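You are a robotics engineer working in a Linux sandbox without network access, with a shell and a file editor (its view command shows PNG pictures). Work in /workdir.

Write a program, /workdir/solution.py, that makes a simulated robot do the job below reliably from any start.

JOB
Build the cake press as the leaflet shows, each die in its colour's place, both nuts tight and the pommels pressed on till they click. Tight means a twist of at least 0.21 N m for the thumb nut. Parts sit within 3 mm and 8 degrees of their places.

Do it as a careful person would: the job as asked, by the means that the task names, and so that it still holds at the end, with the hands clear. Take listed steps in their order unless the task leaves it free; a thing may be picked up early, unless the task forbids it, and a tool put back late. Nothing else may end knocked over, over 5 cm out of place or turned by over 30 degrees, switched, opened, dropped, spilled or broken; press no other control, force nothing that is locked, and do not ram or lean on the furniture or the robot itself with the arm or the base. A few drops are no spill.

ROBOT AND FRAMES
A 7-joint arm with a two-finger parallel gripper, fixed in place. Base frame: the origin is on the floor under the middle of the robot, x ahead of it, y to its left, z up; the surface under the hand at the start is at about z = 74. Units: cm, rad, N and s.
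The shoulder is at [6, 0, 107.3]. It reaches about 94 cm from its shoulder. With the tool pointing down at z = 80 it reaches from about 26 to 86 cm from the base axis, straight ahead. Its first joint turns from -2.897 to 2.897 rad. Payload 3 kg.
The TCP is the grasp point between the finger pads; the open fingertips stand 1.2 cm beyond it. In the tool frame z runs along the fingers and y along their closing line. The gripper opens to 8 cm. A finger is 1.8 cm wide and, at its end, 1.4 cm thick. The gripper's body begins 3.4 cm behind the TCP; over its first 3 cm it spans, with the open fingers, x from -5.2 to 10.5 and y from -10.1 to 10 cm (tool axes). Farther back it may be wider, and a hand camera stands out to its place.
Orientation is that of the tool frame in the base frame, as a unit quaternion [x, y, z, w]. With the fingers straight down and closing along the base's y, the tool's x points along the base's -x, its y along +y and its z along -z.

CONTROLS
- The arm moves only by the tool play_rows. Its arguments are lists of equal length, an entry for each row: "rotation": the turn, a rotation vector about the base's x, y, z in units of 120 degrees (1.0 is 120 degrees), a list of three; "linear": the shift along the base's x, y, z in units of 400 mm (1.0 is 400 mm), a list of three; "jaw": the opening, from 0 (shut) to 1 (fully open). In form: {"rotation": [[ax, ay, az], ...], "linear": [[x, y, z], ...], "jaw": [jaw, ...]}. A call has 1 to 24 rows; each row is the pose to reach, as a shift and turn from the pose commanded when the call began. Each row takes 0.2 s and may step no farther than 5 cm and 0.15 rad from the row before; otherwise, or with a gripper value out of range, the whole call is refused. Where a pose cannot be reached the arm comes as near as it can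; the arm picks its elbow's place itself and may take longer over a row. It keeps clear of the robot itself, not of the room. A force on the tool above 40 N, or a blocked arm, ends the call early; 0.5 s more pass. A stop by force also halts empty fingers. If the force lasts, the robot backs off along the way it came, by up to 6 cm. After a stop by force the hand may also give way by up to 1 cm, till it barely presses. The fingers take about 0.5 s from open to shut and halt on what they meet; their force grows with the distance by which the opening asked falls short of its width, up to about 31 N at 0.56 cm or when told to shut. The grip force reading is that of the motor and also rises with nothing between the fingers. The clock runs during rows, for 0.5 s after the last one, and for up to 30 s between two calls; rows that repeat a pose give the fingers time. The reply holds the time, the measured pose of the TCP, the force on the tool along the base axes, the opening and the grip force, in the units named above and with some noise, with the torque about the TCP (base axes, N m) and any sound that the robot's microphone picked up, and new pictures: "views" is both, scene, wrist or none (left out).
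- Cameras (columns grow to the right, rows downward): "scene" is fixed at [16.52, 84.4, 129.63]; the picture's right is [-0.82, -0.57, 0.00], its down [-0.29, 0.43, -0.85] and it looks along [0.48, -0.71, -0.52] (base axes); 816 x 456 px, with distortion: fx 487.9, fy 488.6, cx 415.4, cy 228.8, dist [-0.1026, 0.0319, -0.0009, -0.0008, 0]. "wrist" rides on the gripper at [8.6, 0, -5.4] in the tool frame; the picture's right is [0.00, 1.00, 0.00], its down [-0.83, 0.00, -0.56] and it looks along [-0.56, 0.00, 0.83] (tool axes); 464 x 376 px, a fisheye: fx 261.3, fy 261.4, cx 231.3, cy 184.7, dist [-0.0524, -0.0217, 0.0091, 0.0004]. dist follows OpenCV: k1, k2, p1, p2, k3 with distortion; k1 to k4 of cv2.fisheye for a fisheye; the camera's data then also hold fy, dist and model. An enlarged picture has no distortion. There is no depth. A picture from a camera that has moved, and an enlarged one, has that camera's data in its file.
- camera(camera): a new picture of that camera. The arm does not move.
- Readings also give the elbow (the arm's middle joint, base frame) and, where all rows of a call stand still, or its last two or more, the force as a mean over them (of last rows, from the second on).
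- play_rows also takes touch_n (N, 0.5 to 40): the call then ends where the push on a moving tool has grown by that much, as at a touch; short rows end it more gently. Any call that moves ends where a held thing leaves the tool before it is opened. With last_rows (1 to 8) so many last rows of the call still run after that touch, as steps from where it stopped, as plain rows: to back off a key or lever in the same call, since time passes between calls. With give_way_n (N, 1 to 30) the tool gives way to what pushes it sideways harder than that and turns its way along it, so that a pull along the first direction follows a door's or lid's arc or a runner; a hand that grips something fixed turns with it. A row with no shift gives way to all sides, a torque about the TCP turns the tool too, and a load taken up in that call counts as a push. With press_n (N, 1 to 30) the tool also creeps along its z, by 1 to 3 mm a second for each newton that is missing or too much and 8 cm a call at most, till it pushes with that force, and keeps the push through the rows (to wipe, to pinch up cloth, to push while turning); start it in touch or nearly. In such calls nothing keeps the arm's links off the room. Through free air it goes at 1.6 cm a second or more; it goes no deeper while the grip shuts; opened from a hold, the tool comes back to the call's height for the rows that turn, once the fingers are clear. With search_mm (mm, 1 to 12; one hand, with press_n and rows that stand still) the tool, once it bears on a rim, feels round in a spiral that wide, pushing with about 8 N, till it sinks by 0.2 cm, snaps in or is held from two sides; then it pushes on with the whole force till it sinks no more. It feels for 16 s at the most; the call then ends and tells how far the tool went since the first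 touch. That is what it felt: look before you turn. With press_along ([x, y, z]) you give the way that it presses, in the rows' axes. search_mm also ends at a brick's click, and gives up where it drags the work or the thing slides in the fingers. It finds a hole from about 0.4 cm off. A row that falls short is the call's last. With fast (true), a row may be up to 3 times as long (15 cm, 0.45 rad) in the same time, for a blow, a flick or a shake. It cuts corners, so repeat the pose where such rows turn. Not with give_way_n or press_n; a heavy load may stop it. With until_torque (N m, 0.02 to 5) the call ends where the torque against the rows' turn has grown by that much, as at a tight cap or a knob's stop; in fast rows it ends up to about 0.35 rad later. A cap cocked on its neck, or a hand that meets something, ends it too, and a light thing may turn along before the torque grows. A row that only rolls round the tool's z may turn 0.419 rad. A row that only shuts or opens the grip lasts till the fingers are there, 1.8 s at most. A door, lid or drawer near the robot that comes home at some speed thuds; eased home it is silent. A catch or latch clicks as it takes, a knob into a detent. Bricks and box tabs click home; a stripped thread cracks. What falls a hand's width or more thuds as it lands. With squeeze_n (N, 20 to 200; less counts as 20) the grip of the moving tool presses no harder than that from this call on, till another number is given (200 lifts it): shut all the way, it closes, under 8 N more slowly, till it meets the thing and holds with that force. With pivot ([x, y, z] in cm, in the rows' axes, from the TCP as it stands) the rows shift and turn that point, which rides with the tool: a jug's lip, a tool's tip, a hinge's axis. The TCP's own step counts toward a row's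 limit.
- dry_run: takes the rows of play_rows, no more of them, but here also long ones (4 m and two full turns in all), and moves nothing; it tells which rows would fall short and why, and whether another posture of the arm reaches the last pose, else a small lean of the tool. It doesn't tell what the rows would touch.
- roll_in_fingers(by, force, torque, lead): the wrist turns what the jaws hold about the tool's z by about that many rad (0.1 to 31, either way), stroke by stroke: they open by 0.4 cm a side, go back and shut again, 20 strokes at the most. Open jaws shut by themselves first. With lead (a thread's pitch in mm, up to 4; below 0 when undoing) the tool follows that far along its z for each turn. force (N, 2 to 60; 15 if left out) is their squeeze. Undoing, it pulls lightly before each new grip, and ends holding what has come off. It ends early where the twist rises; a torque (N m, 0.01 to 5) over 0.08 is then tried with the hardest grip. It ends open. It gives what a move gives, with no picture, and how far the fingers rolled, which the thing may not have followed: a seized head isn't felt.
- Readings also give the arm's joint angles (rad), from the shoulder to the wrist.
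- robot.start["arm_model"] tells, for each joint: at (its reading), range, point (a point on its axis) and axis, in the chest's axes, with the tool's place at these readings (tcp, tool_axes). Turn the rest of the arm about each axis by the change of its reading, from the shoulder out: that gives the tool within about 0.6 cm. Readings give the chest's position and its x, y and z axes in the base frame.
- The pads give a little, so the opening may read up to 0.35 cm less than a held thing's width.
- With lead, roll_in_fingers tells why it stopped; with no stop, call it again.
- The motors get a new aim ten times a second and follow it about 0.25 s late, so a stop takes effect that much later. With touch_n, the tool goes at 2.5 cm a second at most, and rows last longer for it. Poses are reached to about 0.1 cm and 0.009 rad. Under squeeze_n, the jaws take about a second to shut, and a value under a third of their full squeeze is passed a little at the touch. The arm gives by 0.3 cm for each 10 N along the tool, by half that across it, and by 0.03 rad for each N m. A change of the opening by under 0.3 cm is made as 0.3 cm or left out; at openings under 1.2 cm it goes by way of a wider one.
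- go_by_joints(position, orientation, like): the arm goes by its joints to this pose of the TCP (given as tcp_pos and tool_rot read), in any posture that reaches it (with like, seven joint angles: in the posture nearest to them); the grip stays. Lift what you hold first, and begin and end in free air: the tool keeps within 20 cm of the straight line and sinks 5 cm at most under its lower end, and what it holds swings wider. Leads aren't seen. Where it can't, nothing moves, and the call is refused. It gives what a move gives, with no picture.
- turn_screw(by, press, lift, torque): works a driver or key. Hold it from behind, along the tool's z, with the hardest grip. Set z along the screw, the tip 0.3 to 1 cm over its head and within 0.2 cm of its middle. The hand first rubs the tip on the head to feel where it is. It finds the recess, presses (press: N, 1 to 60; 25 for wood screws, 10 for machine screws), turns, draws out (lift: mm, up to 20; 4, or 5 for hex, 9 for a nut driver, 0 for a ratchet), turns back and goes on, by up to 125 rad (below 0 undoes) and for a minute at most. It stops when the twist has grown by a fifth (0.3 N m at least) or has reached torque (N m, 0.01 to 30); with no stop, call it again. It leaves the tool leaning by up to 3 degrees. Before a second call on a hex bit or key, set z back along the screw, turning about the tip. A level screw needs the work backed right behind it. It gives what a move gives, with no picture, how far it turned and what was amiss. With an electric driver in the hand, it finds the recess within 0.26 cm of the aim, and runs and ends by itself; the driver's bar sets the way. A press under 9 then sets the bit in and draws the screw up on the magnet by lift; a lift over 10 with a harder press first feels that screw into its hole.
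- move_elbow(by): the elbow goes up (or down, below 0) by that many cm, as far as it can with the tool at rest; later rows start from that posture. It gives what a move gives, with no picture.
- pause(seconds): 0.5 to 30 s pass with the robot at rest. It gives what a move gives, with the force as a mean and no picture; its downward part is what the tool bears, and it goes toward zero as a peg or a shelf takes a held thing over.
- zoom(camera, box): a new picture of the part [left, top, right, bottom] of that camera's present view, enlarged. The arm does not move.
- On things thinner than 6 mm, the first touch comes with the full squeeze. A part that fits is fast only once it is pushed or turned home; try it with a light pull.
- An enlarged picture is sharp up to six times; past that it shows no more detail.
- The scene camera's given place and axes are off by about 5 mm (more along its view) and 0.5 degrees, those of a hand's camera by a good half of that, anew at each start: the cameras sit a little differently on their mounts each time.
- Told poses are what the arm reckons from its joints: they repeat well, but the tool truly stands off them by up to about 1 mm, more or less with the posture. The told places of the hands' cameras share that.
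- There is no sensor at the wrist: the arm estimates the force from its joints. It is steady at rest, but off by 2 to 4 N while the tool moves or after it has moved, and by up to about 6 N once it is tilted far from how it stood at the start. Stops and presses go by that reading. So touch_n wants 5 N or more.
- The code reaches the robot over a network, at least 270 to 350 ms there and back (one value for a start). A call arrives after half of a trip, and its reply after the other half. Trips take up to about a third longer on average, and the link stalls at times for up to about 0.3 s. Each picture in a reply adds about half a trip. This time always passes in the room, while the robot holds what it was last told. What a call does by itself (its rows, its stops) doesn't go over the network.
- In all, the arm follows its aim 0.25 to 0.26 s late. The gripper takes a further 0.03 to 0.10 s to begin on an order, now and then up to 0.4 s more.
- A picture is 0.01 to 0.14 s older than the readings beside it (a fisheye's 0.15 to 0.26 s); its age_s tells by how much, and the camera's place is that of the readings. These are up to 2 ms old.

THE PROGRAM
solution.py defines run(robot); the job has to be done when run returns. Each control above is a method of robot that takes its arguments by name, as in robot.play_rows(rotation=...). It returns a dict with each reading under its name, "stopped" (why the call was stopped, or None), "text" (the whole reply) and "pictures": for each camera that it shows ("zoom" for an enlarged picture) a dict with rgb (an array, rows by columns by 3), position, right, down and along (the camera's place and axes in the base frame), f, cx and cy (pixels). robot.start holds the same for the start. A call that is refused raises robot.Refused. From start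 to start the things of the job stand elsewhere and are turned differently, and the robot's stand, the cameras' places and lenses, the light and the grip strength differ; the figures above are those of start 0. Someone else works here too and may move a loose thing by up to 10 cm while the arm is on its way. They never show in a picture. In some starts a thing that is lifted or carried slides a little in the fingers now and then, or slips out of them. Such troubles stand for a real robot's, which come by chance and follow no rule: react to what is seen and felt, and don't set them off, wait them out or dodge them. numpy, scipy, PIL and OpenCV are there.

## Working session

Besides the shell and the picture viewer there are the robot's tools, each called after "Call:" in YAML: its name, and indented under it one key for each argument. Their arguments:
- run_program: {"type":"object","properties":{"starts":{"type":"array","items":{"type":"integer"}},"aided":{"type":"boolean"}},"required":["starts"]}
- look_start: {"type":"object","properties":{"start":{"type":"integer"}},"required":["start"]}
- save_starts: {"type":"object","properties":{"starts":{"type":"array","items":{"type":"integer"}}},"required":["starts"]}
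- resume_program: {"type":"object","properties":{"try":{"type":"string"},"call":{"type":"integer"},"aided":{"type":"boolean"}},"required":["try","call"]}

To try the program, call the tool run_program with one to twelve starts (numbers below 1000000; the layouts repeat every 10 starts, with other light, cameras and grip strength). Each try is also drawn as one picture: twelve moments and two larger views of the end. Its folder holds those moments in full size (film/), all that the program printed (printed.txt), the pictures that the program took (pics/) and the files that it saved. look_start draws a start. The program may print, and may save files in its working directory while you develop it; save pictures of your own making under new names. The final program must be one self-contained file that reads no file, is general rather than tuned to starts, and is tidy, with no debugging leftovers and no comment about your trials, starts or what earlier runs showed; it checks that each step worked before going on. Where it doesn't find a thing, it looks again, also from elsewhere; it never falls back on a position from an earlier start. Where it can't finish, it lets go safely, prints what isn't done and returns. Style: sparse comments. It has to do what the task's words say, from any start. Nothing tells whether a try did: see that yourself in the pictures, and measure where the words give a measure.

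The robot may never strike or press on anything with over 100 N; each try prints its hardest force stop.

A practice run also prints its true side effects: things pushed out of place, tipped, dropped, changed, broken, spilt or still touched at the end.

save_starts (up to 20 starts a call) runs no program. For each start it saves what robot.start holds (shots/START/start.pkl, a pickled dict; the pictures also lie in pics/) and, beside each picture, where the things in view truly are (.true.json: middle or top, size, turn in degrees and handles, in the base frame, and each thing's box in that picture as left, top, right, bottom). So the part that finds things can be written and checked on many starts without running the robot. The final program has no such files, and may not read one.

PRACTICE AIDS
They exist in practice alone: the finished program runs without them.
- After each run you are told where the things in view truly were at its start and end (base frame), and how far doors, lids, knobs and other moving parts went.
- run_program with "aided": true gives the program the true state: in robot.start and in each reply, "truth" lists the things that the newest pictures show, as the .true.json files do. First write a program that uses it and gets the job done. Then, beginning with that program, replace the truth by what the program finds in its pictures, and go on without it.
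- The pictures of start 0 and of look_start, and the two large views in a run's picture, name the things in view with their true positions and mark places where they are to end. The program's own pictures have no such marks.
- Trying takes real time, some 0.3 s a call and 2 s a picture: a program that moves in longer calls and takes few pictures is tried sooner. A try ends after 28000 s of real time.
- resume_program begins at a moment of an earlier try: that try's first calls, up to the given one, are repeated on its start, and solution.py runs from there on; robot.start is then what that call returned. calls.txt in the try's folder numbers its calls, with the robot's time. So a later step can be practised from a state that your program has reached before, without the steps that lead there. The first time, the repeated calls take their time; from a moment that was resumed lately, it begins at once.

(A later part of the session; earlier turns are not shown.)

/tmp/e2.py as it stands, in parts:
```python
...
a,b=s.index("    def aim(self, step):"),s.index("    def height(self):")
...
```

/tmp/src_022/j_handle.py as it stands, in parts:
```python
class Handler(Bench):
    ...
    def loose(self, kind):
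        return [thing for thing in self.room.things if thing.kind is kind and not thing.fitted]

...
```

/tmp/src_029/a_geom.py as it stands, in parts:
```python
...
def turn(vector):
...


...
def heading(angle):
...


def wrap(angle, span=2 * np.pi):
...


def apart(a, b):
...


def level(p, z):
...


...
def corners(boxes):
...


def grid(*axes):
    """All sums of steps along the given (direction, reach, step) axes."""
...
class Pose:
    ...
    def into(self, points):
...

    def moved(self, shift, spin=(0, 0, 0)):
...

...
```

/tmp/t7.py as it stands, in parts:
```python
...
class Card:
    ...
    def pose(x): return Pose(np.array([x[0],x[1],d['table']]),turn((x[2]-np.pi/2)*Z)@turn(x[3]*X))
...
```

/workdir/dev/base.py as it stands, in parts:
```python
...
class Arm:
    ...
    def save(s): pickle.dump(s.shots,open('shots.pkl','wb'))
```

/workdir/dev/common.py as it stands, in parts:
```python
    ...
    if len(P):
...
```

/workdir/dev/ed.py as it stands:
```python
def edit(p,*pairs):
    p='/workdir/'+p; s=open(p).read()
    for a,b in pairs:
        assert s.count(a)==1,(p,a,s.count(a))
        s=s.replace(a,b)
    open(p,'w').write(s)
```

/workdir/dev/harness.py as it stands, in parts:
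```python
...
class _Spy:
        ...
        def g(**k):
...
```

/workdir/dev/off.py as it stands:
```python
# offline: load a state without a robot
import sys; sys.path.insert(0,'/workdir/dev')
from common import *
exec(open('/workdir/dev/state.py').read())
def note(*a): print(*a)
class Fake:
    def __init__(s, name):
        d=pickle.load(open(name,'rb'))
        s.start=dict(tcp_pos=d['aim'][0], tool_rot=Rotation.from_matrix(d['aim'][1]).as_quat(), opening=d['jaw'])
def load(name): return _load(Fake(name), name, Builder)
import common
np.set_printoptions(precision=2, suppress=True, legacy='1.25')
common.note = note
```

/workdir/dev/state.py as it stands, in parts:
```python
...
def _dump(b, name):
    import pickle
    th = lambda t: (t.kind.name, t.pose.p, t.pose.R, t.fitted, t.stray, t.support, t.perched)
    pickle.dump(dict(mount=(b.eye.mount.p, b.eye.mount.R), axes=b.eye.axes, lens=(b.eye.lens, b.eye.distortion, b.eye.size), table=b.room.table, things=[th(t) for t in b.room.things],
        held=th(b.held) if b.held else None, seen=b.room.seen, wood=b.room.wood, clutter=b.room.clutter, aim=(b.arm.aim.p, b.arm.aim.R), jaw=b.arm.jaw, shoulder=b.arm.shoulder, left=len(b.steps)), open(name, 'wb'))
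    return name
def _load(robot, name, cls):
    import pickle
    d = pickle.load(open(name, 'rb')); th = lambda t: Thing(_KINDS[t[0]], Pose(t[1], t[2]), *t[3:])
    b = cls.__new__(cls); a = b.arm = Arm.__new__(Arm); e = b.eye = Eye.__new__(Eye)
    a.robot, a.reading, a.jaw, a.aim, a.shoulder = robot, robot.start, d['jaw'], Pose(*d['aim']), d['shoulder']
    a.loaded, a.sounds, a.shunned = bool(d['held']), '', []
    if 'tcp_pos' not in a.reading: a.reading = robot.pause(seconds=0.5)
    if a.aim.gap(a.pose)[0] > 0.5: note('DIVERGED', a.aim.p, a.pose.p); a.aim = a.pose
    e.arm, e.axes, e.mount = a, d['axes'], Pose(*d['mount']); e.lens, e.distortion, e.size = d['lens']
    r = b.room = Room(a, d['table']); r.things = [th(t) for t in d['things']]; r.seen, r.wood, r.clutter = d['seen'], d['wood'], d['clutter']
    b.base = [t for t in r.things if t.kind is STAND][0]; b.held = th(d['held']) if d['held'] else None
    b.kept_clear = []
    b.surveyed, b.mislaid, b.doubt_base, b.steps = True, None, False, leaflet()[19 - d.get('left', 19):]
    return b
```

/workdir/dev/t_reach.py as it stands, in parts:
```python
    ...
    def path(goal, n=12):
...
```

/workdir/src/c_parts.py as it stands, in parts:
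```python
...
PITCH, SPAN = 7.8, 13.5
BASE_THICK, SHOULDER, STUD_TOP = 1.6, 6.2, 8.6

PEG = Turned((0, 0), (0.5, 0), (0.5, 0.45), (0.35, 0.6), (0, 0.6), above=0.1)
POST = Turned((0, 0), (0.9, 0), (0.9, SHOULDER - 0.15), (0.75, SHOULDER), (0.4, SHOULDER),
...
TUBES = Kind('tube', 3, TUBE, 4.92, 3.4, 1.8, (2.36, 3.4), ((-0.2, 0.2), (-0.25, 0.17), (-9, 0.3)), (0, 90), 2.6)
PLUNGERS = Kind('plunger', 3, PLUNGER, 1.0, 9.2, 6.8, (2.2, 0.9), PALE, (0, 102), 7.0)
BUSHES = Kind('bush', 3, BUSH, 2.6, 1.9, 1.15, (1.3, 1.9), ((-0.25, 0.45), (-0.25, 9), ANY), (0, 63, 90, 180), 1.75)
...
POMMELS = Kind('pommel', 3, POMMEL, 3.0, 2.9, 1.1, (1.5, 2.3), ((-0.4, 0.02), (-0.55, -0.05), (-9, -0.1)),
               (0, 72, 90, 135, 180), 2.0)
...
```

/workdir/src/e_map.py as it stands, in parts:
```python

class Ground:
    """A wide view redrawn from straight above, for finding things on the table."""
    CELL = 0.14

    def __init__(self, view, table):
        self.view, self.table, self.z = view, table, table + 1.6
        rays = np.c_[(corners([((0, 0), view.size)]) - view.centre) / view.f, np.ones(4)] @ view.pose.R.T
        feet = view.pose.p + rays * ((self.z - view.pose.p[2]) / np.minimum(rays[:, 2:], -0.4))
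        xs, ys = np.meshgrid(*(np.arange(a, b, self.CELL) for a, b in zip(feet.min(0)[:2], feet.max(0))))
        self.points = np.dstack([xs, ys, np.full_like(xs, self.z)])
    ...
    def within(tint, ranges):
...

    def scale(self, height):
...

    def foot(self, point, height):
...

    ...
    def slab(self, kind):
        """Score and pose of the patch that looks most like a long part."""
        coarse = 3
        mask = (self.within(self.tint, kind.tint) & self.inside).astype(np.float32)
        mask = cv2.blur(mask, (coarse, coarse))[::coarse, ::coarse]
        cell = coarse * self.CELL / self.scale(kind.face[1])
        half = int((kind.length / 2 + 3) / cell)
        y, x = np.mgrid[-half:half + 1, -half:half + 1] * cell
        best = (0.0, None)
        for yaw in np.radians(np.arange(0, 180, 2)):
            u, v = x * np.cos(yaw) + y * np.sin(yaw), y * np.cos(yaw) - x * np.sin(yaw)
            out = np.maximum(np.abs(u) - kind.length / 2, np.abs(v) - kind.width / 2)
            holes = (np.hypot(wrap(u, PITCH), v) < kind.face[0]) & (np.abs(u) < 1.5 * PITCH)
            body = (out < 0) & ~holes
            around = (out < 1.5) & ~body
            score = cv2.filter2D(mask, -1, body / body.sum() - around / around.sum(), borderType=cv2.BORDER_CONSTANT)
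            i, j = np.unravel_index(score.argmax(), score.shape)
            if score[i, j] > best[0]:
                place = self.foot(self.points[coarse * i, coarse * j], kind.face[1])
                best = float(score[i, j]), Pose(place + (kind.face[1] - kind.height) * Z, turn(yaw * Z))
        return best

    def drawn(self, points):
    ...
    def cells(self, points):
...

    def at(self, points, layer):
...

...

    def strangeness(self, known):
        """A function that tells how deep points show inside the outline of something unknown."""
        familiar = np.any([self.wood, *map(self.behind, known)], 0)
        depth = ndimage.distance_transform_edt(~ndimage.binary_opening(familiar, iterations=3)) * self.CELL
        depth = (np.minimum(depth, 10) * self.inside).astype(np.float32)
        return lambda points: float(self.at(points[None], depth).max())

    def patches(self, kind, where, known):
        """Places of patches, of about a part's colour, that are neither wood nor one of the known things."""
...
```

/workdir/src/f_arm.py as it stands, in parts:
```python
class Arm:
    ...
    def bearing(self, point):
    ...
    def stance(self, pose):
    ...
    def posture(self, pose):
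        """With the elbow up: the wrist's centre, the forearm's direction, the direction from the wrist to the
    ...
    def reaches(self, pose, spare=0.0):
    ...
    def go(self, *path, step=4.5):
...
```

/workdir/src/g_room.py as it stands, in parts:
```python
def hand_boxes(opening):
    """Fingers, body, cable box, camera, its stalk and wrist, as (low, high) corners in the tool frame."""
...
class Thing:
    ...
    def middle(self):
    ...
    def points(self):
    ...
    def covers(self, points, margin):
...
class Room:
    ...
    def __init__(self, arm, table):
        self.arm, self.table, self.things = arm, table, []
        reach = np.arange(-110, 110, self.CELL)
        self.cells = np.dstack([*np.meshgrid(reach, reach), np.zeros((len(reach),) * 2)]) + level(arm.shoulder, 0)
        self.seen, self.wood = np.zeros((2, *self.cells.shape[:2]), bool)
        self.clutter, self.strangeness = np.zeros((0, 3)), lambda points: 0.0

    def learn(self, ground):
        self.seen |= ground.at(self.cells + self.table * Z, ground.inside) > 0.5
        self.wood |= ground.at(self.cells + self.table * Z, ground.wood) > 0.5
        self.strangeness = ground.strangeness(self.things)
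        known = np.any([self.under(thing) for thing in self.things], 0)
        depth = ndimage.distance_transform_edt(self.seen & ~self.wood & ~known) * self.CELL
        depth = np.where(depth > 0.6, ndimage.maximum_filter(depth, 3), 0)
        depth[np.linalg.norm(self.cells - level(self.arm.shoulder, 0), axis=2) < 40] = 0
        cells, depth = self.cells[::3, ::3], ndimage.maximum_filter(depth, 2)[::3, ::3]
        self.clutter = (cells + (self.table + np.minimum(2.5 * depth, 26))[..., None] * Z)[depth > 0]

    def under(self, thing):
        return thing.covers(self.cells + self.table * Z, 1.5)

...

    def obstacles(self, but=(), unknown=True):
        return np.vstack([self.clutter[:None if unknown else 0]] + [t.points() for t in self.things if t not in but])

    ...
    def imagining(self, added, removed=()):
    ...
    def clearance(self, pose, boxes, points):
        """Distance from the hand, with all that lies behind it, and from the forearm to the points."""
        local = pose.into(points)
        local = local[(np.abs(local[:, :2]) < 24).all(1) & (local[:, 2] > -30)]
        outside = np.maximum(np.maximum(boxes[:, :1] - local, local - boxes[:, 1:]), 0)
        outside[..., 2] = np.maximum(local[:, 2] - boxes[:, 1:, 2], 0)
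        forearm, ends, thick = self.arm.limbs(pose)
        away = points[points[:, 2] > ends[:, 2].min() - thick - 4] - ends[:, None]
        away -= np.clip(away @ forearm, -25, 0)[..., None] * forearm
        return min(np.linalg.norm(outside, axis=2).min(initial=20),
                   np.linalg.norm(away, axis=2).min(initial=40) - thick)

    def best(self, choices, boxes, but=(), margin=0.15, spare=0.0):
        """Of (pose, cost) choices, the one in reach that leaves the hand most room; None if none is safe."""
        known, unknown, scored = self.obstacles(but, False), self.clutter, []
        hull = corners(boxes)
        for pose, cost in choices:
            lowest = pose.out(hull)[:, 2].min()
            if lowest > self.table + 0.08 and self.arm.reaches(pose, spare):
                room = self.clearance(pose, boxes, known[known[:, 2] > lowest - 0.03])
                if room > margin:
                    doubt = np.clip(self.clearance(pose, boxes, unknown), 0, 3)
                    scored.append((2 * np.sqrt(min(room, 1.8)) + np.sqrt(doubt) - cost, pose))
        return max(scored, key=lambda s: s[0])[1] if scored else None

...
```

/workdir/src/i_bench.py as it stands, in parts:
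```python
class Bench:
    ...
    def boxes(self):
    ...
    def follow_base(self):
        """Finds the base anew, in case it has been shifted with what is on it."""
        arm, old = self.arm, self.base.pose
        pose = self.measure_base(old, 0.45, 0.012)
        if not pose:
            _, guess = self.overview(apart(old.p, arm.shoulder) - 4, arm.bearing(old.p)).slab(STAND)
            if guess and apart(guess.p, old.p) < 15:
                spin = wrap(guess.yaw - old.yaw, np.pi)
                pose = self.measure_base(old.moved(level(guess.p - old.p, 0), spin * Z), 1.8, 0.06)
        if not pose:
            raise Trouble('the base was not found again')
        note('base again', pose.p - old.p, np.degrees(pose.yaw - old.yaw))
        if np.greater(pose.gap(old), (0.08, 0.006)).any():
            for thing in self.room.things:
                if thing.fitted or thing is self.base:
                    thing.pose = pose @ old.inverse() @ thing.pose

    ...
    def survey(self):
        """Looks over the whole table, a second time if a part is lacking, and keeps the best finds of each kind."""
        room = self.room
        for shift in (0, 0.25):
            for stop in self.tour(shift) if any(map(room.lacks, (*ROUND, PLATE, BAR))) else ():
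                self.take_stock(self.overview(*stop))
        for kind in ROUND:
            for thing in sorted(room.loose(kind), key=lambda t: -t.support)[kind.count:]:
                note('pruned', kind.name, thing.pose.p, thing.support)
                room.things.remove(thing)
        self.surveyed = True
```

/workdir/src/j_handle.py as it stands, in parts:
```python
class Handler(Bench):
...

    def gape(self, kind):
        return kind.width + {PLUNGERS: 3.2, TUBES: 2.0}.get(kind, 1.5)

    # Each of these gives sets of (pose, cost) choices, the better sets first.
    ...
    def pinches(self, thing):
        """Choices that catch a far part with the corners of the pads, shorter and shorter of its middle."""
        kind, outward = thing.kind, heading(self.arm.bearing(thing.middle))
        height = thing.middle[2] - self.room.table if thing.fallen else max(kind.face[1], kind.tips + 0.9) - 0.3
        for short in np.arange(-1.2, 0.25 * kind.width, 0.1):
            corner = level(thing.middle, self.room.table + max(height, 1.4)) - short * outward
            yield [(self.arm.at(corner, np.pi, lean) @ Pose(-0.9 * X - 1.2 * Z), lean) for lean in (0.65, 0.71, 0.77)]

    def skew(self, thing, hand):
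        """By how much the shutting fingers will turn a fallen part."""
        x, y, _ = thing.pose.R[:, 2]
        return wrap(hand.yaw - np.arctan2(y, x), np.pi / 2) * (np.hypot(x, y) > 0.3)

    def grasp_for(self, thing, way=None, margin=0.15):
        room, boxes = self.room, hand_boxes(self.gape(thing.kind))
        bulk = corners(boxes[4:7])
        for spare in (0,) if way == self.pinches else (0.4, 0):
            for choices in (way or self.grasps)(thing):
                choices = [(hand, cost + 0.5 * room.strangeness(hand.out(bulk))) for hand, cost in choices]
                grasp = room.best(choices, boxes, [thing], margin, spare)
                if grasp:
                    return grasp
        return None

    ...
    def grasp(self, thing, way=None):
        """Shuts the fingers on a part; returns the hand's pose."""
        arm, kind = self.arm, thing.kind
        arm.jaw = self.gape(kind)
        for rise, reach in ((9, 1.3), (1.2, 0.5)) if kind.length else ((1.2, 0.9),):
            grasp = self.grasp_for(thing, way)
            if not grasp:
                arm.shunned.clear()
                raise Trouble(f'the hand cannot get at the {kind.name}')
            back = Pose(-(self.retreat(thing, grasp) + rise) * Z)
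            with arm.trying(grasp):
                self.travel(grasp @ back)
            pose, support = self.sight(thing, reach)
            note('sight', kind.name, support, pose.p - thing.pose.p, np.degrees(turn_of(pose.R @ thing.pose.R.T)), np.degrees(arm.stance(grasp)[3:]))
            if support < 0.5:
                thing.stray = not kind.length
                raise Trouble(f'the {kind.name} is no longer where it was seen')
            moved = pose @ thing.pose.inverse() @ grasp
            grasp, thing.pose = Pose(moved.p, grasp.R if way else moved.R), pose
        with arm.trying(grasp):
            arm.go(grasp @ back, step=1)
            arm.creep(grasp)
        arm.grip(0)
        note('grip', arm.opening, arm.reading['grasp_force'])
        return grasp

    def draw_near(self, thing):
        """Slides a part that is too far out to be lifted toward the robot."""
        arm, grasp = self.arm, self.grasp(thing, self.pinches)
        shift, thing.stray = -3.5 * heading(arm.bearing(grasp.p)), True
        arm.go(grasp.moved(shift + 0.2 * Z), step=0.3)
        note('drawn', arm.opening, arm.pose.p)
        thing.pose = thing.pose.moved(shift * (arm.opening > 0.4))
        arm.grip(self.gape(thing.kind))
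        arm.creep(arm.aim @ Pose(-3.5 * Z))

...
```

```bash
cd /workdir; cp -r src /tmp/src_030pre; cat > /tmp/e1.py <<'EOF'
import sys; sys.path.insert(0,'/workdir/dev')
from ed import edit
edit('src/e_map.py',
('''class Ground:
''','''def best_patch(mask, cell, reach, yaws, weights):
    """Score, cell and yaw at which a mask fits best to the weights(u, v) laid over it."""
    half, best = int(reach / cell), (-1.0, None, 0.0)
    y, x = np.mgrid[-half:half + 1, -half:half + 1] * cell
    for yaw in yaws:
        parts = weights(x * np.cos(yaw) + y * np.sin(yaw), y * np.cos(yaw) - x * np.sin(yaw))
        kernel = sum(weight * part / part.sum() for weight, part in parts)
        score = cv2.filter2D(mask.astype(np.float32), -1, kernel, borderType=cv2.BORDER_CONSTANT)
        if score.max() > best[0]:
            best = float(score.max()), np.unravel_index(score.argmax(), score.shape), yaw
    return best


class Ground:
'''),
('''        coarse = 3
        mask = (self.within(self.tint, kind.tint) & self.inside).astype(np.float32)
        mask = cv2.blur(mask, (coarse, coarse))[::coarse, ::coarse]
        cell = coarse * self.CELL / self.scale(kind.face[1])
        half = int((kind.length / 2 + 3) / cell)
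        y, x = np.mgrid[-half:half + 1, -half:half + 1] * cell
        best = (0.0, None)
        for yaw in np.radians(np.arange(0, 180, 2)):
            u, v = x * np.cos(yaw) + y * np.sin(yaw), y * np.cos(yaw) - x * np.sin(yaw)
            out = np.maximum(np.abs(u) - kind.length / 2, np.abs(v) - kind.width / 2)
            holes = (np.hypot(wrap(u, PITCH), v) < kind.face[0]) & (np.abs(u) < 1.5 * PITCH)
            body = (out < 0) & ~holes
            around = (out < 1.5) & ~body
            score = cv2.filter2D(mask, -1, body / body.sum() - around / around.sum(), borderType=cv2.BORDER_CONSTANT)
            i, j = np.unravel_index(score.argmax(), score.shape)
            if score[i, j] > best[0]:
                place = self.foot(self.points[coarse * i, coarse * j], kind.face[1])
                best = float(score[i, j]), Pose(place + (kind.face[1] - kind.height) * Z, turn(yaw * Z))
        return best
''','''        def weights(u, v):
            out = np.maximum(np.abs(u) - kind.length / 2, np.abs(v) - kind.width / 2)
            body = (out < 0) & ~((np.hypot(wrap(u, PITCH), v) < kind.face[0]) & (np.abs(u) < 1.5 * PITCH))
            return (1, body), (-1, (out < 1.5) & ~body)

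        mask = cv2.blur((self.within(self.tint, kind.tint) & self.inside).astype(np.float32), (3, 3))
        score, cell, yaw = best_patch(mask[::3, ::3], 3 * self.CELL / self.scale(kind.face[1]), kind.length / 2 + 3,
                                      np.radians(np.arange(0, 180, 2)), weights)
        place = self.foot(self.points[::3, ::3][cell], kind.face[1])
        return score, Pose(place + (kind.face[1] - kind.height) * Z, turn(yaw * Z))
'''),
('''    def strangeness(self, known):
        """A function that tells how deep points show inside the outline of something unknown."""
        familiar = np.any([self.wood, *map(self.behind, known)], 0)
        depth = ndimage.distance_transform_edt(~ndimage.binary_opening(familiar, iterations=3)) * self.CELL
        depth = (np.minimum(depth, 10) * self.inside).astype(np.float32)
        return lambda points: float(self.at(points[None], depth).max())

''',''))
edit('src/g_room.py',
("self.clutter, self.strangeness = np.zeros((0, 3)), lambda points: 0.0","self.clutter = self.card = np.zeros((0, 3))"),
("        self.strangeness = ground.strangeness(self.things)\n",""),
('''    def under(self, thing):
''','''    def find_card(self):
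        """The leaflet's card leans back from a straight gap in the wood."""
        def weights(u, v):
            beside, behind = np.abs(v) - CARD_WIDTH / 2, (0 < u) & (u < 3)
            return (1, behind & (beside < 0)), (-0.5, behind & (np.abs(beside - 1) < 1)), (-0.5, (np.abs(u + 1) < 1) & (beside < 0))

        gaps = self.seen & ~self.wood & ~np.any([t.covers(self.cells + self.table * Z, 0) for t in self.things], 0)
        score, cell, yaw = best_patch(gaps, self.CELL, CARD_WIDTH / 2 + 3, np.radians(np.arange(-90, 91)), weights)
        note('card', score, self.cells[cell], np.degrees(yaw))
        if score > 0.7:
            face = grid((X, CARD_HEIGHT / 2, CARD_HEIGHT / 24), (Y, CARD_WIDTH / 2, 1.5)) + CARD_HEIGHT / 2 * X
            self.card = Pose(level(self.cells[cell], self.table), turn(yaw * Z) @ turn(-CARD_SLOPE * Y)).out(face)

    def under(self, thing):
'''),
('''        return np.vstack([self.clutter[:None if unknown else 0]] + [t.points() for t in self.things if t not in but])''',
'''        known = [self.card] + [thing.points() for thing in self.things if thing not in but]
        return np.vstack(known + [self.clutter] * unknown)'''))
edit('src/c_parts.py',("BASE_THICK, SHOULDER, STUD_TOP = 1.6, 6.2, 8.6\n","BASE_THICK, SHOULDER, STUD_TOP = 1.6, 6.2, 8.6\nCARD_WIDTH, CARD_HEIGHT, CARD_SLOPE = 42.0, 29.7, np.radians(62.5)\n"))
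edit('src/i_bench.py',("        self.surveyed = True","        room.find_card()\n        self.surveyed = True"),
("if guess and apart(guess.p, old.p) < 15:","if apart(guess.p, old.p) < 15:"))
edit('src/j_handle.py',
("        bulk = corners(boxes[4:7])\n",""),
("                choices = [(hand, cost + 0.5 * room.strangeness(hand.out(bulk))) for hand, cost in choices]\n",""))
edit('dev/state.py',("clutter=b.room.clutter,","clutter=b.room.clutter, card=b.room.card,"),("d['wood'], d['clutter']\n","d['wood'], d['clutter']\n    if 'card' in d: r.card = d['card']\n    else: r.find_card()\n"))
EOF
python /tmp/e1.py; cat > /tmp/t10.py <<'EOF'
exec(open('/workdir/dev/off.py').read())
import time
for f in sorted(glob.glob('runs/02[2-9]_*/state00.pkl')):
    t=time.time(); print(f,end=' '); b=load(f)
print(time.time()-t)
EOF
python /tmp/t10.py
```

```text
runs/022_start1/state00.pkl card 0.9582696557044983 [85.01 -9.    0.  ] 2.0
runs/022_start2/state00.pkl card 0.9710843563079834 [85.99 23.5   0.  ] 0.0
runs/022_start3/state00.pkl card 0.9716728329658508 [91.    8.51  0.  ] 4.0
runs/022_start5/state00.pkl card 0.9927710890769958 [87.    8.51  0.  ] 0.0
runs/023_start1/state00.pkl card 0.9557860493659973 [85.01 -9.    0.  ] 2.0
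runs/024_start4/state00.pkl card 0.954618513584137 [89.98 -2.49  0.  ] 0.0
runs/024_start6/state00.pkl card 0.9509400129318237 [ 59.  -63.5   0. ] -43.0
runs/024_start7/state00.pkl card 1.0 [91.5  8.   0. ] 0.0
runs/027_start14/state00.pkl card 0.9506024122238159 [90.01 -2.49  0.  ] 0.0
runs/027_start16/state00.pkl card 0.9480317831039429 [ 59.01 -63.5    0.  ] -42.0
runs/027_start19/state00.pkl card 0.9686747193336487 [85.5  3.   0. ] 0.0
runs/027_start8/state00.pkl card 0.9807229042053223 [87.48  6.51  0.  ] 0.0
runs/028_start20/state00.pkl card 0.976706862449646 [85.99  4.51  0.  ] 0.0
runs/028_start22/state00.pkl card 0.9903614521026611 [85.5  23.51  0.  ] 0.0
runs/028_start23/state00.pkl card 0.9497862458229065 [91.    8.51  0.  ] 4.0
runs/028_start24/state00.pkl card 0.9403578042984009 [90.02 -1.98  0.  ] -2.0
runs/028_start25/state00.pkl card 1.0 [86.5   8.49  0.  ] 0.0
runs/028_start27/state00.pkl card 1.0 [91.5   7.99  0.  ] 0.0
runs/028_start29/state00.pkl card 0.9710843563079834 [85.01  3.02  0.  ] 0.0
runs/029_start20/state00.pkl card 0.9718875885009766 [85.99  4.51  0.  ] 0.0
runs/029_start21/state00.pkl card 0.9577741622924805 [85. -9.  0.] 2.0
runs/029_start24/state00.pkl card 0.9413654804229736 [90.02 -2.48  0.  ] 0.0
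runs/029_start25/state00.pkl card 1.0 [86.5   8.49  0.  ] 0.0
runs/029_start27/state00.pkl card 1.0 [91.5   7.99  0.  ] 0.0
runs/029_start29/state00.pkl card 0.9710843563079834 [85.51  3.02  0.  ] 0.0
1.3007011413574219
```

```bash
cd /workdir; ls shots/6 shots/6/pics; python - <<'EOF'
exec(open('/workdir/dev/off.py').read())
from PIL import Image
b=load('runs/027_start16/state00.pkl'); r=b.room
im=np.zeros((*r.wood.shape,3),np.uint8); im[r.seen]=(90,90,90); im[r.wood]=(170,120,60)
for P,c in ((r.card,(255,0,255)),(r.obstacles(unknown=False)[len(r.card):],(0,255,255))):
    ij=np.rint((P-r.cells[0,0])/r.CELL).astype(int).clip(0,439); im[ij[:,1],ij[:,0]]=c
a=Image.open(glob.glob('shots/6/pics/*scene.png')[0]).convert('RGB'); o=Image.new('RGB',(816+440,456)); o.paste(a,(0,0)); o.paste(Image.fromarray(im[::-1]),(816,0)); o.save('/tmp/m0.png')
EOF
```

```text
shots/6:
pics
start.pkl

shots/6/pics:
000_scene.json
000_scene.png
000_scene.true.json
000_wrist.json
000_wrist.png
000_wrist.true.json
card 0.9480317831039429 [ 59.01 -63.5    0.  ] -42.0
```

View /tmp/m0.png

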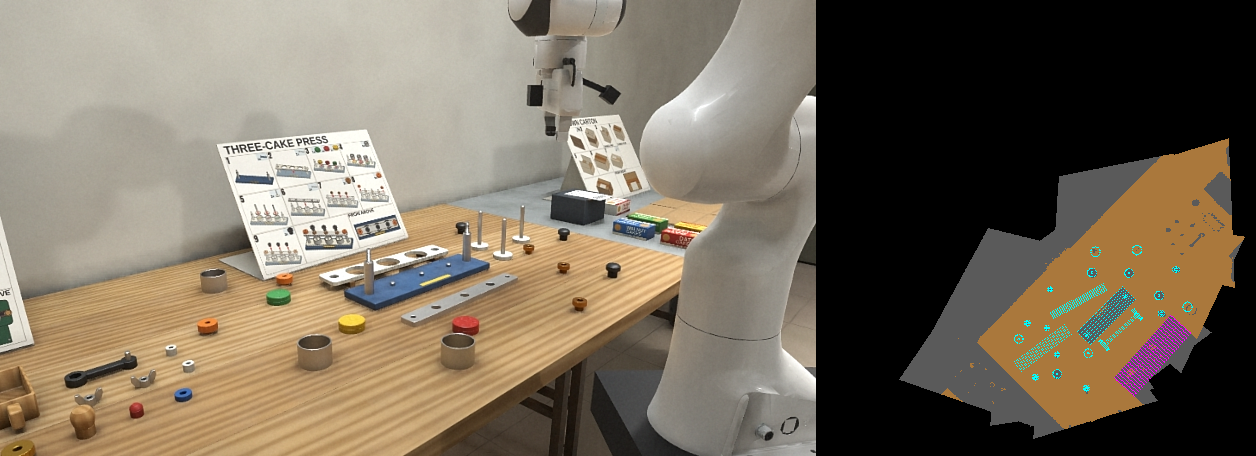

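```bash
cd /workdir; cat > /tmp/e2.py <<'EOF'
import sys; sys.path.insert(0,'/workdir/dev')
from ed import edit
edit('src/j_handle.py',
('''    def gape(self, kind):
        return kind.width + {PLUNGERS: 3.2, TUBES: 2.0}.get(kind, 1.5)
''','''    def gape(self, kind, way=None):
        return 8.0 if way == self.pinches else kind.width + {PLUNGERS: 3.2, TUBES: 2.0}.get(kind, 1.5)
'''),
('''        """Choices that catch a far part with the corners of the pads, shorter and shorter of its middle."""
        kind, outward = thing.kind, heading(self.arm.bearing(thing.middle))
        height = thing.middle[2] - self.room.table if thing.fallen else max(kind.face[1], kind.tips + 0.9) - 0.3
        for short in np.arange(-1.2, 0.25 * kind.width, 0.1):
            corner = level(thing.middle, self.room.table + max(height, 1.4)) - short * outward
            yield [(self.arm.at(corner, np.pi, lean) @ Pose(-0.9 * X - 1.2 * Z), lean) for lean in (0.65, 0.71, 0.77)]
''','''        """Choices that catch a far part with the corners of the pads, shorter and shorter of its middle.
        The wide open hand may stand to one side: the shutting fingers then push the part over."""
        kind, outward = thing.kind, heading(self.arm.bearing(thing.middle))
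        height = thing.middle[2] - self.room.table if thing.fallen else max(kind.face[1], kind.tips + 0.9) - 0.3
        play = max(3.7 - np.abs((thing.points() - thing.middle) @ np.cross(Z, outward)).max(), 0)
        for short in np.arange(-0.8, 0.25 * kind.width, 0.1):
            corner = level(thing.middle, self.room.table + max(height, 1.4)) - short * outward
            yield [(self.arm.at(corner, np.pi, lean).moved(0, spin * Z) @ Pose(np.array([-0.9, side * play, -1.2])),
                    lean + abs(spin) + 0.3 * abs(side))
                   for lean in (0.65, 0.71, 0.77) for spin in (0, -0.1, 0.1) for side in np.linspace(-1, 1, 5)]
'''),
("room, boxes = self.room, hand_boxes(self.gape(thing.kind))\n","room, boxes = self.room, hand_boxes(self.gape(thing.kind, way))\n"),
("        arm.jaw = self.gape(kind)\n","        arm.jaw = self.gape(kind, way)\n"),
)
EOF
python /tmp/e2.py; cat > /tmp/t11.py <<'EOF'
exec(open('/workdir/dev/off.py').read())
cards=pickle.load(open('/tmp/cards.pkl','rb')); W,p,R=cards['029_start29']; pts=Pose(p,R).out(grid((X,W/2,.25),(Y,15,.25))+15*Y)
b=load('runs/029_start29/state13.pkl'); r=b.room
t=max(r.loose(BUSHES),key=lambda t:t.pose.p[0]); print(t.pose.p, apart(t.pose.p,b.arm.shoulder))
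def show(g,o):
    if not g: print(None); return
    print(g.p,np.degrees(b.arm.stance(g)[3:]),'clear',round(r.clearance(g,hand_boxes(o),pts),2),'part in tool',g.into(t.middle), 'bend',round(b.arm.posture(g)[3],2))
show(b.grasp_for(t),4.1)
for choices in list(b.pinches(t))[::3]:
    for h,c in choices:
        if b.arm.reaches(h) and r.clearance(h,hand_boxes(8),pts)>0: show(h,8)
    print()
show(b.grasp_for(t,b.pinches),8)
EOF
python /tmp/t11.py
```

```text
card 0.7963983416557312 [ 9.01 10.02  0.  ] 55.0
[ 46.41 -35.78  74.05] 53.9826889794837
[ 46.41 -35.78  76.4 ] [15.  0. -0.] clear 20.0 part in tool [0.  0.  1.4] bend 0.37





None
```

```bash
cd /workdir; cat > /tmp/e3.py <<'EOF'
import sys; sys.path.insert(0,'/workdir/dev')
from ed import edit
edit('src/g_room.py',
('''            beside, behind = np.abs(v) - CARD_WIDTH / 2, (0 < u) & (u < 3)
            return (1, behind & (beside < 0)), (-0.5, behind & (np.abs(beside - 1) < 1)), (-0.5, (np.abs(u + 1) < 1) & (beside < 0))

        gaps = self.seen & ~self.wood & ~np.any([t.covers(self.cells + self.table * Z, 0) for t in self.things], 0)
''','''            along, ends = np.abs(v) < CARD_WIDTH / 2, np.abs(np.abs(v) - CARD_WIDTH / 2 - 1) < 1
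            before, behind = np.abs(u + 1) < 1, np.abs(u - 1.5) < 1.5
            return (1, along & behind), (-0.5, ends & behind), (-0.5, along & before)

        known = np.any([thing.covers(self.cells + self.table * Z, 0) for thing in self.things], 0)
        gaps = np.where(self.seen & ~known, ~self.wood, 0.5)
'''))
EOF
python /tmp/e3.py; python /tmp/t10.py | cut -c1-90 | awk '{print $1,$3,$4,$5,$6,$7,$8,$9}' | tail -14; sed -i "s/state13.pkl/state11.pkl/" /tmp/t11.py; python /tmp/t11.py; python - <<'EOF'
exec(open('/workdir/dev/off.py').read())
for s in (11,12,13,18): load(f'runs/029_start29/state{s}.pkl') if glob.glob(f'runs/029_start29/state{s}.pkl') else 0
EOF
```

```text
runs/028_start20/state00.pkl 0.976706862449646 [85.99 4.51 0. ] 0.0 
runs/028_start22/state00.pkl 0.9903614521026611 [85.5 23.51 0. ] 0.0 
runs/028_start23/state00.pkl 0.9497862458229065 [91. 8.51 0. ] 4.0 
runs/028_start24/state00.pkl 0.9403578042984009 [90.02 -1.98 0. ] -2.0 
runs/028_start25/state00.pkl 1.0 [86.5 8.49 0. ] 0.0 
runs/028_start27/state00.pkl 1.0 [91.5 7.99 0. ] 0.0 
runs/028_start29/state00.pkl 0.9710843563079834 [85.01 3.02 0. ] 0.0 
runs/029_start20/state00.pkl 0.9718875885009766 [85.99 4.51 0. ] 0.0 
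runs/029_start21/state00.pkl 0.9577741622924805 [85. -9. 0.] 2.0  
runs/029_start24/state00.pkl 0.9413654804229736 [90.02 -2.48 0. ] 0.0 
runs/029_start25/state00.pkl 1.0 [86.5 8.49 0. ] 0.0 
runs/029_start27/state00.pkl 1.0 [91.5 7.99 0. ] 0.0 
runs/029_start29/state00.pkl 0.9710843563079834 [85.51 3.02 0. ] 0.0 
1.4056694507598877       
card 0.9710843563079834 [85.51  3.02  0.  ] 0.0
[ 90.71 -26.38  74.04] 88.71562442932046
None





None
card 0.9710843563079834 [85.51  3.02  0.  ] 0.0
card 0.9710843563079834 [85.51  3.02  0.  ] 0.0
card 0.720734179019928 [87.01  3.02  0.  ] 6.000000000000001
card 0.8384972214698792 [88.01  3.02  0.  ] 5.0
```

```bash
cd /workdir; cat >> /tmp/t11.py <<'EOF'
def signed(h,o):
    B=hand_boxes(o); loc=h.into(pts); d=np.maximum(B[:,:1]-loc,loc-B[:,1:]); 
    s=np.where((d<0).all(2),d.max(2),np.linalg.norm(np.maximum(d,0),axis=2)).min(1); return s
out=heading(b.arm.bearing(t.middle))
for short in (-0.4,0.2,0.6):
  for lean in (.6,.65,.71,.77):
    for spin in (0,.1,.2,.3,.4):
      for roll in (0,.15,-.15):
        h=b.arm.at(level(t.middle,r.table+1.6)-short*out,np.pi,lean).moved(0,spin*Z)@Pose(np.zeros(3),turn(roll*X))@Pose(np.array([-.9,0,-1.2]))
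        h=max((h@Pose(s*2.4*Y) for s in (1,-1)),key=lambda h:-h.p[1])
        w,_,o,bend=b.arm.posture(h); x,y,_=-o@h.R
        s=signed(h,8)
        if np.linalg.norm(w-b.arm.shoulder)<71.8 and s.min()>-.6: print(short,lean,spin,roll,'span',round(np.linalg.norm(w-b.arm.shoulder),1),'tw',np.degrees([b.arm.stance(h)[3],np.arctan2(y,x)%(2*np.pi)]).round(),'bend',round(bend,2),b.arm.reaches(h),s.min().round(2),s.argmin(),round(r.clearance(h,hand_boxes(8),pts),2), round(h.out(corners(hand_boxes(8)))[:,2].min()-r.table,2))
EOF
python /tmp/t11.py | tail -n +9 | head -70
```

```text
None
-0.4 0.6 0 0 span 71.4 tw [182. 184.] bend 0.37 True -0.51 4 0.0 0.58
-0.4 0.6 0.1 0 span 71.7 tw [187. 196.] bend 0.41 False -0.08 4 0.0 0.58
-0.4 0.6 0.2 -0.15 span 71.5 tw [190. 188.] bend 0.36 True -0.5 4 0.0 0.21
-0.4 0.6 0.3 -0.15 span 71.7 tw [196. 201.] bend 0.39 False -0.15 4 0.0 0.21
-0.4 0.65 0 0 span 71.1 tw [182. 184.] bend 0.28 True -0.54 4 0.0 0.51
-0.4 0.65 0 0.15 span 71.6 tw [185. 207.] bend 0.34 False 0.17 4 0.17 -0.42
-0.4 0.65 0.1 0 span 71.4 tw [187. 199.] bend 0.31 False -0.1 4 0.0 0.51
-0.4 0.65 0.2 0 span 71.8 tw [193. 210.] bend 0.37 False 0.36 4 0.36 0.51
-0.4 0.65 0.2 -0.15 span 71.2 tw [190. 188.] bend 0.27 True -0.49 4 0.0 0.15
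-0.4 0.65 0.3 -0.15 span 71.5 tw [196. 204.] bend 0.3 False -0.11 4 0.0 0.15
-0.4 0.71 0 0 span 70.8 tw [182. 186.] bend 0.18 True -0.58 4 0.0 0.43
-0.4 0.71 0 0.15 span 71.5 tw [185. 215.] bend 0.24 False 0.13 4 0.13 -0.46
-0.4 0.71 0.1 0 span 71.2 tw [187. 205.] bend 0.21 False -0.14 4 0.0 0.43
-0.4 0.71 0.2 0 span 71.6 tw [193. 217.] bend 0.27 False 0.35 4 0.35 0.43
-0.4 0.71 0.2 -0.15 span 70.9 tw [190. 190.] bend 0.17 True -0.47 4 0.0 0.09
-0.4 0.71 0.3 -0.15 span 71.3 tw [196. 210.] bend 0.2 False -0.08 4 0.0 0.09
-0.4 0.71 0.4 -0.15 span 71.7 tw [201. 224.] bend 0.26 False 0.28 4 0.28 0.09
-0.4 0.77 0 0.15 span 71.8 tw [185. 230.] bend 0.14 False 0.08 4 0.08 -0.49
-0.4 0.77 0.1 0 span 71.4 tw [187. 219.] bend 0.12 False -0.17 4 0.0 0.35
-0.4 0.77 0.2 0 span 71.7 tw [193. 230.] bend 0.17 False 0.33 4 0.33 0.35
-0.4 0.77 0.2 -0.15 span 70.8 tw [190. 196.] bend 0.09 False -0.47 4 0.0 0.03
-0.4 0.77 0.3 -0.15 span 71.5 tw [195. 226.] bend 0.12 False -0.06 4 0.0 0.03
-0.4 0.77 0.4 -0.15 span 71.8 tw [201. 237.] bend 0.17 False 0.31 4 0.31 0.03
0.2 0.6 0 0 span 70.8 tw [182. 184.] bend 0.32 True -0.57 4 0.0 0.58
0.2 0.6 0 0.15 span 71.4 tw [184. 205.] bend 0.37 False 0.19 4 0.19 -0.38
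0.2 0.6 0.1 0 span 71.1 tw [187. 197.] bend 0.35 False -0.18 4 0.0 0.58
0.2 0.6 0.2 0 span 71.5 tw [193. 208.] bend 0.4 False 0.28 4 0.28 0.58
0.2 0.6 0.2 -0.15 span 70.9 tw [190. 188.] bend 0.31 True -0.55 4 0.0 0.21
0.2 0.6 0.3 -0.15 span 71.1 tw [196. 202.] bend 0.33 False -0.22 4 0.0 0.21
0.2 0.6 0.4 -0.15 span 71.5 tw [202. 214.] bend 0.38 False 0.08 4 0.08 0.21
0.2 0.65 0 0.15 span 71.1 tw [185. 210.] bend 0.29 False 0.15 4 0.15 -0.42
0.2 0.65 0.1 0 span 70.9 tw [187. 201.] bend 0.26 False -0.2 4 0.0 0.51
0.2 0.65 0.1 0.15 span 71.6 tw [190. 218.] bend 0.36 False 0.72 4 0.72 -0.42
0.2 0.65 0.2 0 span 71.3 tw [193. 213.] bend 0.31 False 0.28 4 0.28 0.51
0.2 0.65 0.2 -0.15 span 70.6 tw [190. 188.] bend 0.23 True -0.54 4 0.0 0.15
0.2 0.65 0.3 0 span 71.7 tw [199. 222.] bend 0.38 False 0.62 4 0.62 0.51
0.2 0.65 0.3 -0.15 span 70.9 tw [196. 205.] bend 0.25 False -0.2 4 0.0 0.15
0.2 0.65 0.4 -0.15 span 71.3 tw [202. 219.] bend 0.29 False 0.12 4 0.12 0.15
0.2 0.71 0 0.15 span 71.1 tw [185. 220.] bend 0.19 False 0.12 4 0.12 -0.46
0.2 0.71 0.1 0 span 70.7 tw [187. 209.] bend 0.17 False -0.23 4 0.0 0.43
0.2 0.71 0.1 0.15 span 71.5 tw [191. 227.] bend 0.26 False 0.71 4 0.71 -0.46
0.2 0.71 0.2 0 span 71.1 tw [193. 222.] bend 0.22 False 0.27 4 0.27 0.43
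0.2 0.71 0.2 -0.15 span 70.4 tw [190. 190.] bend 0.13 False -0.53 4 0.0 0.09
0.2 0.71 0.3 0 span 71.5 tw [199. 230.] bend 0.28 False 0.62 4 0.62 0.43
0.2 0.71 0.3 -0.15 span 70.8 tw [196. 214.] bend 0.16 False -0.17 4 0.0 0.09
0.2 0.71 0.4 -0.15 span 71.2 tw [201. 229.] bend 0.21 False 0.15 4 0.15 0.09
0.2 0.77 0.1 0 span 71.6 tw [187. 236.] bend 0.07 False -0.25 4 0.0 0.35
0.2 0.77 0.1 0.15 span 71.6 tw [191. 240.] bend 0.16 False 0.7 4 0.7 -0.49
0.2 0.77 0.2 0 span 71.6 tw [193. 240.] bend 0.12 False 0.26 4 0.26 0.35
0.2 0.77 0.2 0.15 span 71.8 tw [197. 241.] bend 0.25 False 1.17 4 1.17 -0.49
0.2 0.77 0.2 -0.15 span 70.7 tw [190. 215.] bend 0.05 False -0.52 4 0.0 0.03
0.2 0.77 0.3 0 span 71.6 tw [199. 242.] bend 0.19 False 0.62 4 0.62 0.35
0.2 0.77 0.3 -0.15 span 71.8 tw [195. 244.] bend 0.07 False -0.15 4 0.0 0.03
0.2 0.77 0.4 -0.15 span 71.7 tw [201. 249.] bend 0.12 False 0.19 4 0.19 0.03
0.6 0.6 0 0.15 span 71.0 tw [184. 206.] bend 0.34 False 0.25 4 0.25 -0.38
0.6 0.6 0.1 0 span 70.7 tw [187. 198.] bend 0.32 False -0.18 4 0.0 0.58
0.6 0.6 0.1 0.15 span 71.5 tw [190. 214.] bend 0.41 False 0.74 4 0.74 -0.38
0.6 0.6 0.2 0 span 71.1 tw [193. 209.] bend 0.37 False 0.23 4 0.23 0.58
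0.6 0.6 0.2 -0.15 span 70.5 tw [190. 187.] bend 0.28 True -0.58 4 0.0 0.21
0.6 0.6 0.3 0 span 71.6 tw [199. 218.] bend 0.43 False 0.5 4 0.5 0.58
0.6 0.6 0.3 -0.15 span 70.8 tw [196. 202.] bend 0.3 False -0.27 4 0.0 0.21
0.6 0.6 0.4 -0.15 span 71.1 tw [202. 215.] bend 0.34 False 0.01 4 0.01 0.21
0.6 0.65 0 0.15 span 70.8 tw [185. 212.] bend 0.26 False 0.22 4 0.22 -0.42
0.6 0.65 0.1 0 span 70.5 tw [187. 202.] bend 0.24 False -0.2 4 0.0 0.51
0.6 0.65 0.1 0.15 span 71.3 tw [190. 220.] bend 0.32 False 0.73 4 0.73 -0.42
0.6 0.65 0.2 0 span 70.9 tw [193. 215.] bend 0.28 False 0.23 4 0.23 0.51
0.6 0.65 0.2 0.15 span 71.7 tw [196. 226.] bend 0.41 False 1.09 4 1.09 -0.42
0.6 0.65 0.2 -0.15 span 70.2 tw [190. 188.] bend 0.2 True -0.57 4 0.0 0.15
0.6 0.65 0.3 0 span 71.4 tw [199. 224.] bend 0.35 False 0.5 4 0.5 0.51
```

```bash
cd /workdir; cat > /tmp/e4.py <<'EOF'
import sys; sys.path.insert(0,'/workdir/dev')
from ed import edit
edit('src/g_room.py',
('''        known = [self.card] + [thing.points() for thing in self.things if thing not in but]
        return np.vstack(known + [self.clutter] * unknown)''',
'''        return np.vstack([thing.points() for thing in self.things if thing not in but] + [self.card, self.clutter] * others)'''),
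("def obstacles(self, but=(), unknown=True):","def obstacles(self, but=(), others=True):"),
('''        outside = np.maximum(np.maximum(boxes[:, :1] - local, local - boxes[:, 1:]), 0)
        outside[..., 2] = np.maximum(local[:, 2] - boxes[:, 1:, 2], 0)
''','''        outside = np.maximum(boxes[:, :1] - local, local - boxes[:, 1:])
        outside[..., 2] = local[:, 2] - boxes[:, 1:, 2]
        gaps = np.linalg.norm(np.maximum(outside, 0), axis=2) + np.minimum(outside.max(2), 0)
'''),
('''        return min(np.linalg.norm(outside, axis=2).min(initial=20),
                   np.linalg.norm(away, axis=2).min(initial=40) - thick)
''','''        return min(gaps.min(initial=20), np.linalg.norm(away, axis=2).min(initial=40) - thick)
'''),
("margin=0.15, spare=0.0):","margin=0.15, spare=0.0, graze=0.0):"),
('''        known, unknown, scored = self.obstacles(but, False), self.clutter, []
        hull = corners(boxes)
''','''        known, hull, scored = self.obstacles(but, False), corners(boxes), []
'''),
('''                room = self.clearance(pose, boxes, known[known[:, 2] > lowest - 0.03])
                if room > margin:
                    doubt = np.clip(self.clearance(pose, boxes, unknown), 0, 3)
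''','''                room = min(self.clearance(pose, boxes, known[known[:, 2] > lowest - 0.03]),
                           self.clearance(pose, boxes, self.card) + graze)
                if room > margin:
                    doubt = np.clip(self.clearance(pose, boxes, self.clutter), 0, 3)
'''))
edit('src/j_handle.py',
('''        for spare in (0,) if way == self.pinches else (0.4, 0):
''','''        for spare, graze in ((0, 0), (0, 1.3)) if way == self.pinches else ((0.4, 0), (0, 0)):
'''),
("[thing], margin, spare)","[thing], margin, spare, graze)"),
("(0, -0.1, 0.1) for side","(0, -0.05, 0.05, -0.15, 0.15) for side"),
("(0.65, 0.71, 0.77) for spin","(0.6, 0.68, 0.76) for spin"),
("play = max(3.7 -","play = max(3.75 -"),
('''        shift, thing.stray = -3.5 * heading(arm.bearing(grasp.p)), True
        arm.go(grasp.moved(shift + 0.2 * Z), step=0.3)
        note('drawn', arm.opening, arm.pose.p)
        thing.pose = thing.pose.moved(shift * (arm.opening > 0.4))
''','''        boxes, others, thing.stray = hand_boxes(arm.opening), self.room.obstacles([thing], False), True
        shifts = np.outer((-5, -3.5, -2), heading(arm.bearing(grasp.p)))
        shift = next((s for s in shifts if self.room.clearance(grasp.moved(s), boxes, others) > 0.3), shifts[-1])
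        arm.go(grasp.moved(shift + 0.2 * Z), step=0.3)
        note('drawn', arm.opening, arm.pose.p)
        if arm.opening > 0.4:
            thing.pose = thing.pose.moved(shift - grasp.into(thing.middle)[1] * grasp.R[:, 1])
'''))
EOF
python /tmp/e4.py; sed -i 's/unknown=False/others=False/' dev/cover.py; cat > /tmp/t11.py <<'EOF'
exec(open('/workdir/dev/off.py').read())
import time
cards=pickle.load(open('/tmp/cards.pkl','rb')); W,p,R=cards['029_start29']; pts=Pose(p,R).out(grid((X,W/2,.25),(Y,15,.25))+15*Y)
def show(g,o):
    if not g: print(None); return
    print(g.p,np.degrees(b.arm.stance(g)[3:]),'clear',round(r.clearance(g,hand_boxes(o),pts),2),'part in tool',g.into(t.middle), 'bend',round(b.arm.posture(g)[3],2))
for f in ('029_start29/state11','027_start19/state11','028_start29/state00'):
    b=load(f'runs/{f}.pkl'); r=b.room
    t=max(r.loose(BUSHES),key=lambda t:t.pose.p[0]); print(t.pose.p, apart(t.pose.p,b.arm.shoulder))
    t0=time.time(); show(b.grasp_for(t),4.1); print(time.time()-t0)
    g=b.grasp_for(t,b.pinches); show(g,8); print(time.time()-t0)
    for d in (2,3.5,5):
        s=-d*heading(b.arm.bearing(g.p)); print(d, r.clearance(g.moved(s),hand_boxes(2.6),r.obstacles([t],False)), r.clearance(g.moved(s),hand_boxes(2.6),pts))
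        t2=Thing(BUSHES,t.pose.moved(s-g.into(t.middle)[1]*g.R[:,1]))
        with r.imagining([t2],[t]): show(b.grasp_for(t2),4.1)
EOF
python /tmp/t11.py
```

```text
card 0.9710843563079834 [85.51  3.02  0.  ] 0.0
[ 90.71 -26.38  74.04] 88.71562442932046
None
0.4795372486114502
[ 89.37 -28.59  76.27] [181.63 -10.23 -32.82] clear -0.34 part in tool [-0.21 -2.51  1.41] bend 0.41
1.8474113941192627
2 1.7242352573744983 -0.49167895961220154
[ 87.57 -28.09  76.09] [ 15.09  -1.89 -27.44] clear 0.02 part in tool [-2.16  1.92  2.37] bend 0.52
3.5 0.7849518755220739 -0.3066821386959506
[ 86.65 -27.64  76.09] [ 15.    -1.49 -21.72] clear 0.2 part in tool [-3.27  1.53  2.49] bend 0.65
5 0.5326907874243686 0.7500518502365331
[ 85.23 -27.15  76.09] [ 15.    -1.02 -14.86] clear 1.0 part in tool [-4.95  1.15  2.45] bend 0.8
card 0.9686747193336487 [85.5  3.   0. ] 0.0
[ 90.68 -26.32  74.07] 88.67504587954149
None
0.47310495376586914
[ 89.34 -28.53  76.3 ] [181.63 -10.2  -32.83] clear -0.38 part in tool [-0.21 -2.51  1.41] bend 0.41
1.8653895854949951
2 1.710383107932016 -0.5012950917898777
[ 87.54 -28.08  76.12] [ 20.11   0.53 -27.5 ] clear 0.58 part in tool [-2.3   1.7   2.44] bend 0.55
3.5 0.7723355140231551 -0.2537291232216732
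[ 86.62 -27.58  76.12] [ 20.     0.42 -21.77] clear 1.02 part in tool [-3.38  1.18  2.53] bend 0.67
5 0.5395604042620504 0.7943673011237614
[ 85.2  -27.1   76.12] [ 15.    -1.01 -14.86] clear 1.05 part in tool [-4.95  1.15  2.45] bend 0.79
card 0.9710843563079834 [85.01  3.02  0.  ] 0.0
[ 90.73 -26.46  74.01] 88.76458827813924
None
0.460477352142334
[ 89.39 -28.67  76.25] [181.63 -10.26 -32.81] clear -0.27 part in tool [-0.22 -2.51  1.41] bend 0.42
1.605135202407837
2 1.727765875703548 -0.4567092888611821
[ 87.6  -28.26  76.06] [ 25.14   2.89 -27.35] clear 1.31 part in tool [-2.43  1.46  2.5 ] bend 0.61
3.5 0.7884266931228003 -0.30269953560430984
[ 86.67 -27.72  76.06] [ 15.    -1.51 -21.72] clear 0.16 part in tool [-3.27  1.53  2.49] bend 0.65
5 0.5421066417716044 0.718993321273266
[ 85.26 -27.23  76.06] [ 10.    -2.32 -14.71] clear 0.19 part in tool [-4.83  1.61  2.42] bend 0.79
```

```bash
cd /workdir; cat > /tmp/e5.py <<'EOF'
import sys; sys.path.insert(0,'/workdir/dev')
from ed import edit
edit('src/j_handle.py',
('''        shifts = np.outer((-5, -3.5, -2), heading(arm.bearing(grasp.p)))
''','''        aside = -grasp.into(thing.middle)[1] * grasp.R[:, 1]
        shifts = np.outer((5, 3.5, 2), aside / 8 - heading(arm.bearing(grasp.p)))
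'''),
("shift - grasp.into(thing.middle)[1] * grasp.R[:, 1])","shift + aside)"))
EOF
python /tmp/e5.py; cat >> /tmp/t11.py <<'EOF'
def signed(h,o):
    B=hand_boxes(o); loc=h.into(pts); d=np.maximum(B[:,:1]-loc,loc-B[:,1:]); 
    s=np.where((d<0).all(2),d.max(2),np.linalg.norm(np.maximum(d,0),axis=2)).min(1); return s.min().round(2)
print([signed(g@Pose(-k*Z),8) for k in np.arange(0,4.3,.7)], [signed((g@Pose(-4.2*Z)).moved(k*Z),8) for k in range(0,12)])
aside=-g.into(t.middle)[1]*g.R[:,1]
for d in (1,2,3.5,5):
    s=d*(aside/8-heading(b.arm.bearing(g.p))); print(signed(g.moved(s),2.6), r.clearance(g.moved(s),hand_boxes(2.6),r.obstacles([t],False)), [x.pose.p for x in r.loose(POMMELS)])
EOF
python /tmp/t11.py | tail -5
```

```text
[-0.27, -0.27, -0.27, -0.2, -0.04, 0.12, 0.29] [0.29, 0.62, 1.04, 1.48, 1.93, 2.38, 2.84, 3.29, 3.74, 4.2, 4.65, 5.11]
-0.15 2.5872001304355865 [array([ 52.23, -42.69,  73.98]), array([ 72.57, -13.85,  73.99]), array([ 79.67, -21.75,  74.  ])]
0.04 2.1767861289678687 [array([ 52.23, -42.69,  73.98]), array([ 72.57, -13.85,  73.99]), array([ 79.67, -21.75,  74.  ])]
0.68 1.7403188200165896 [array([ 52.23, -42.69,  73.98]), array([ 72.57, -13.85,  73.99]), array([ 79.67, -21.75,  74.  ])]
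1.43 1.1170085366453026 [array([ 52.23, -42.69,  73.98]), array([ 72.57, -13.85,  73.99]), array([ 79.67, -21.75,  74.  ])]
```

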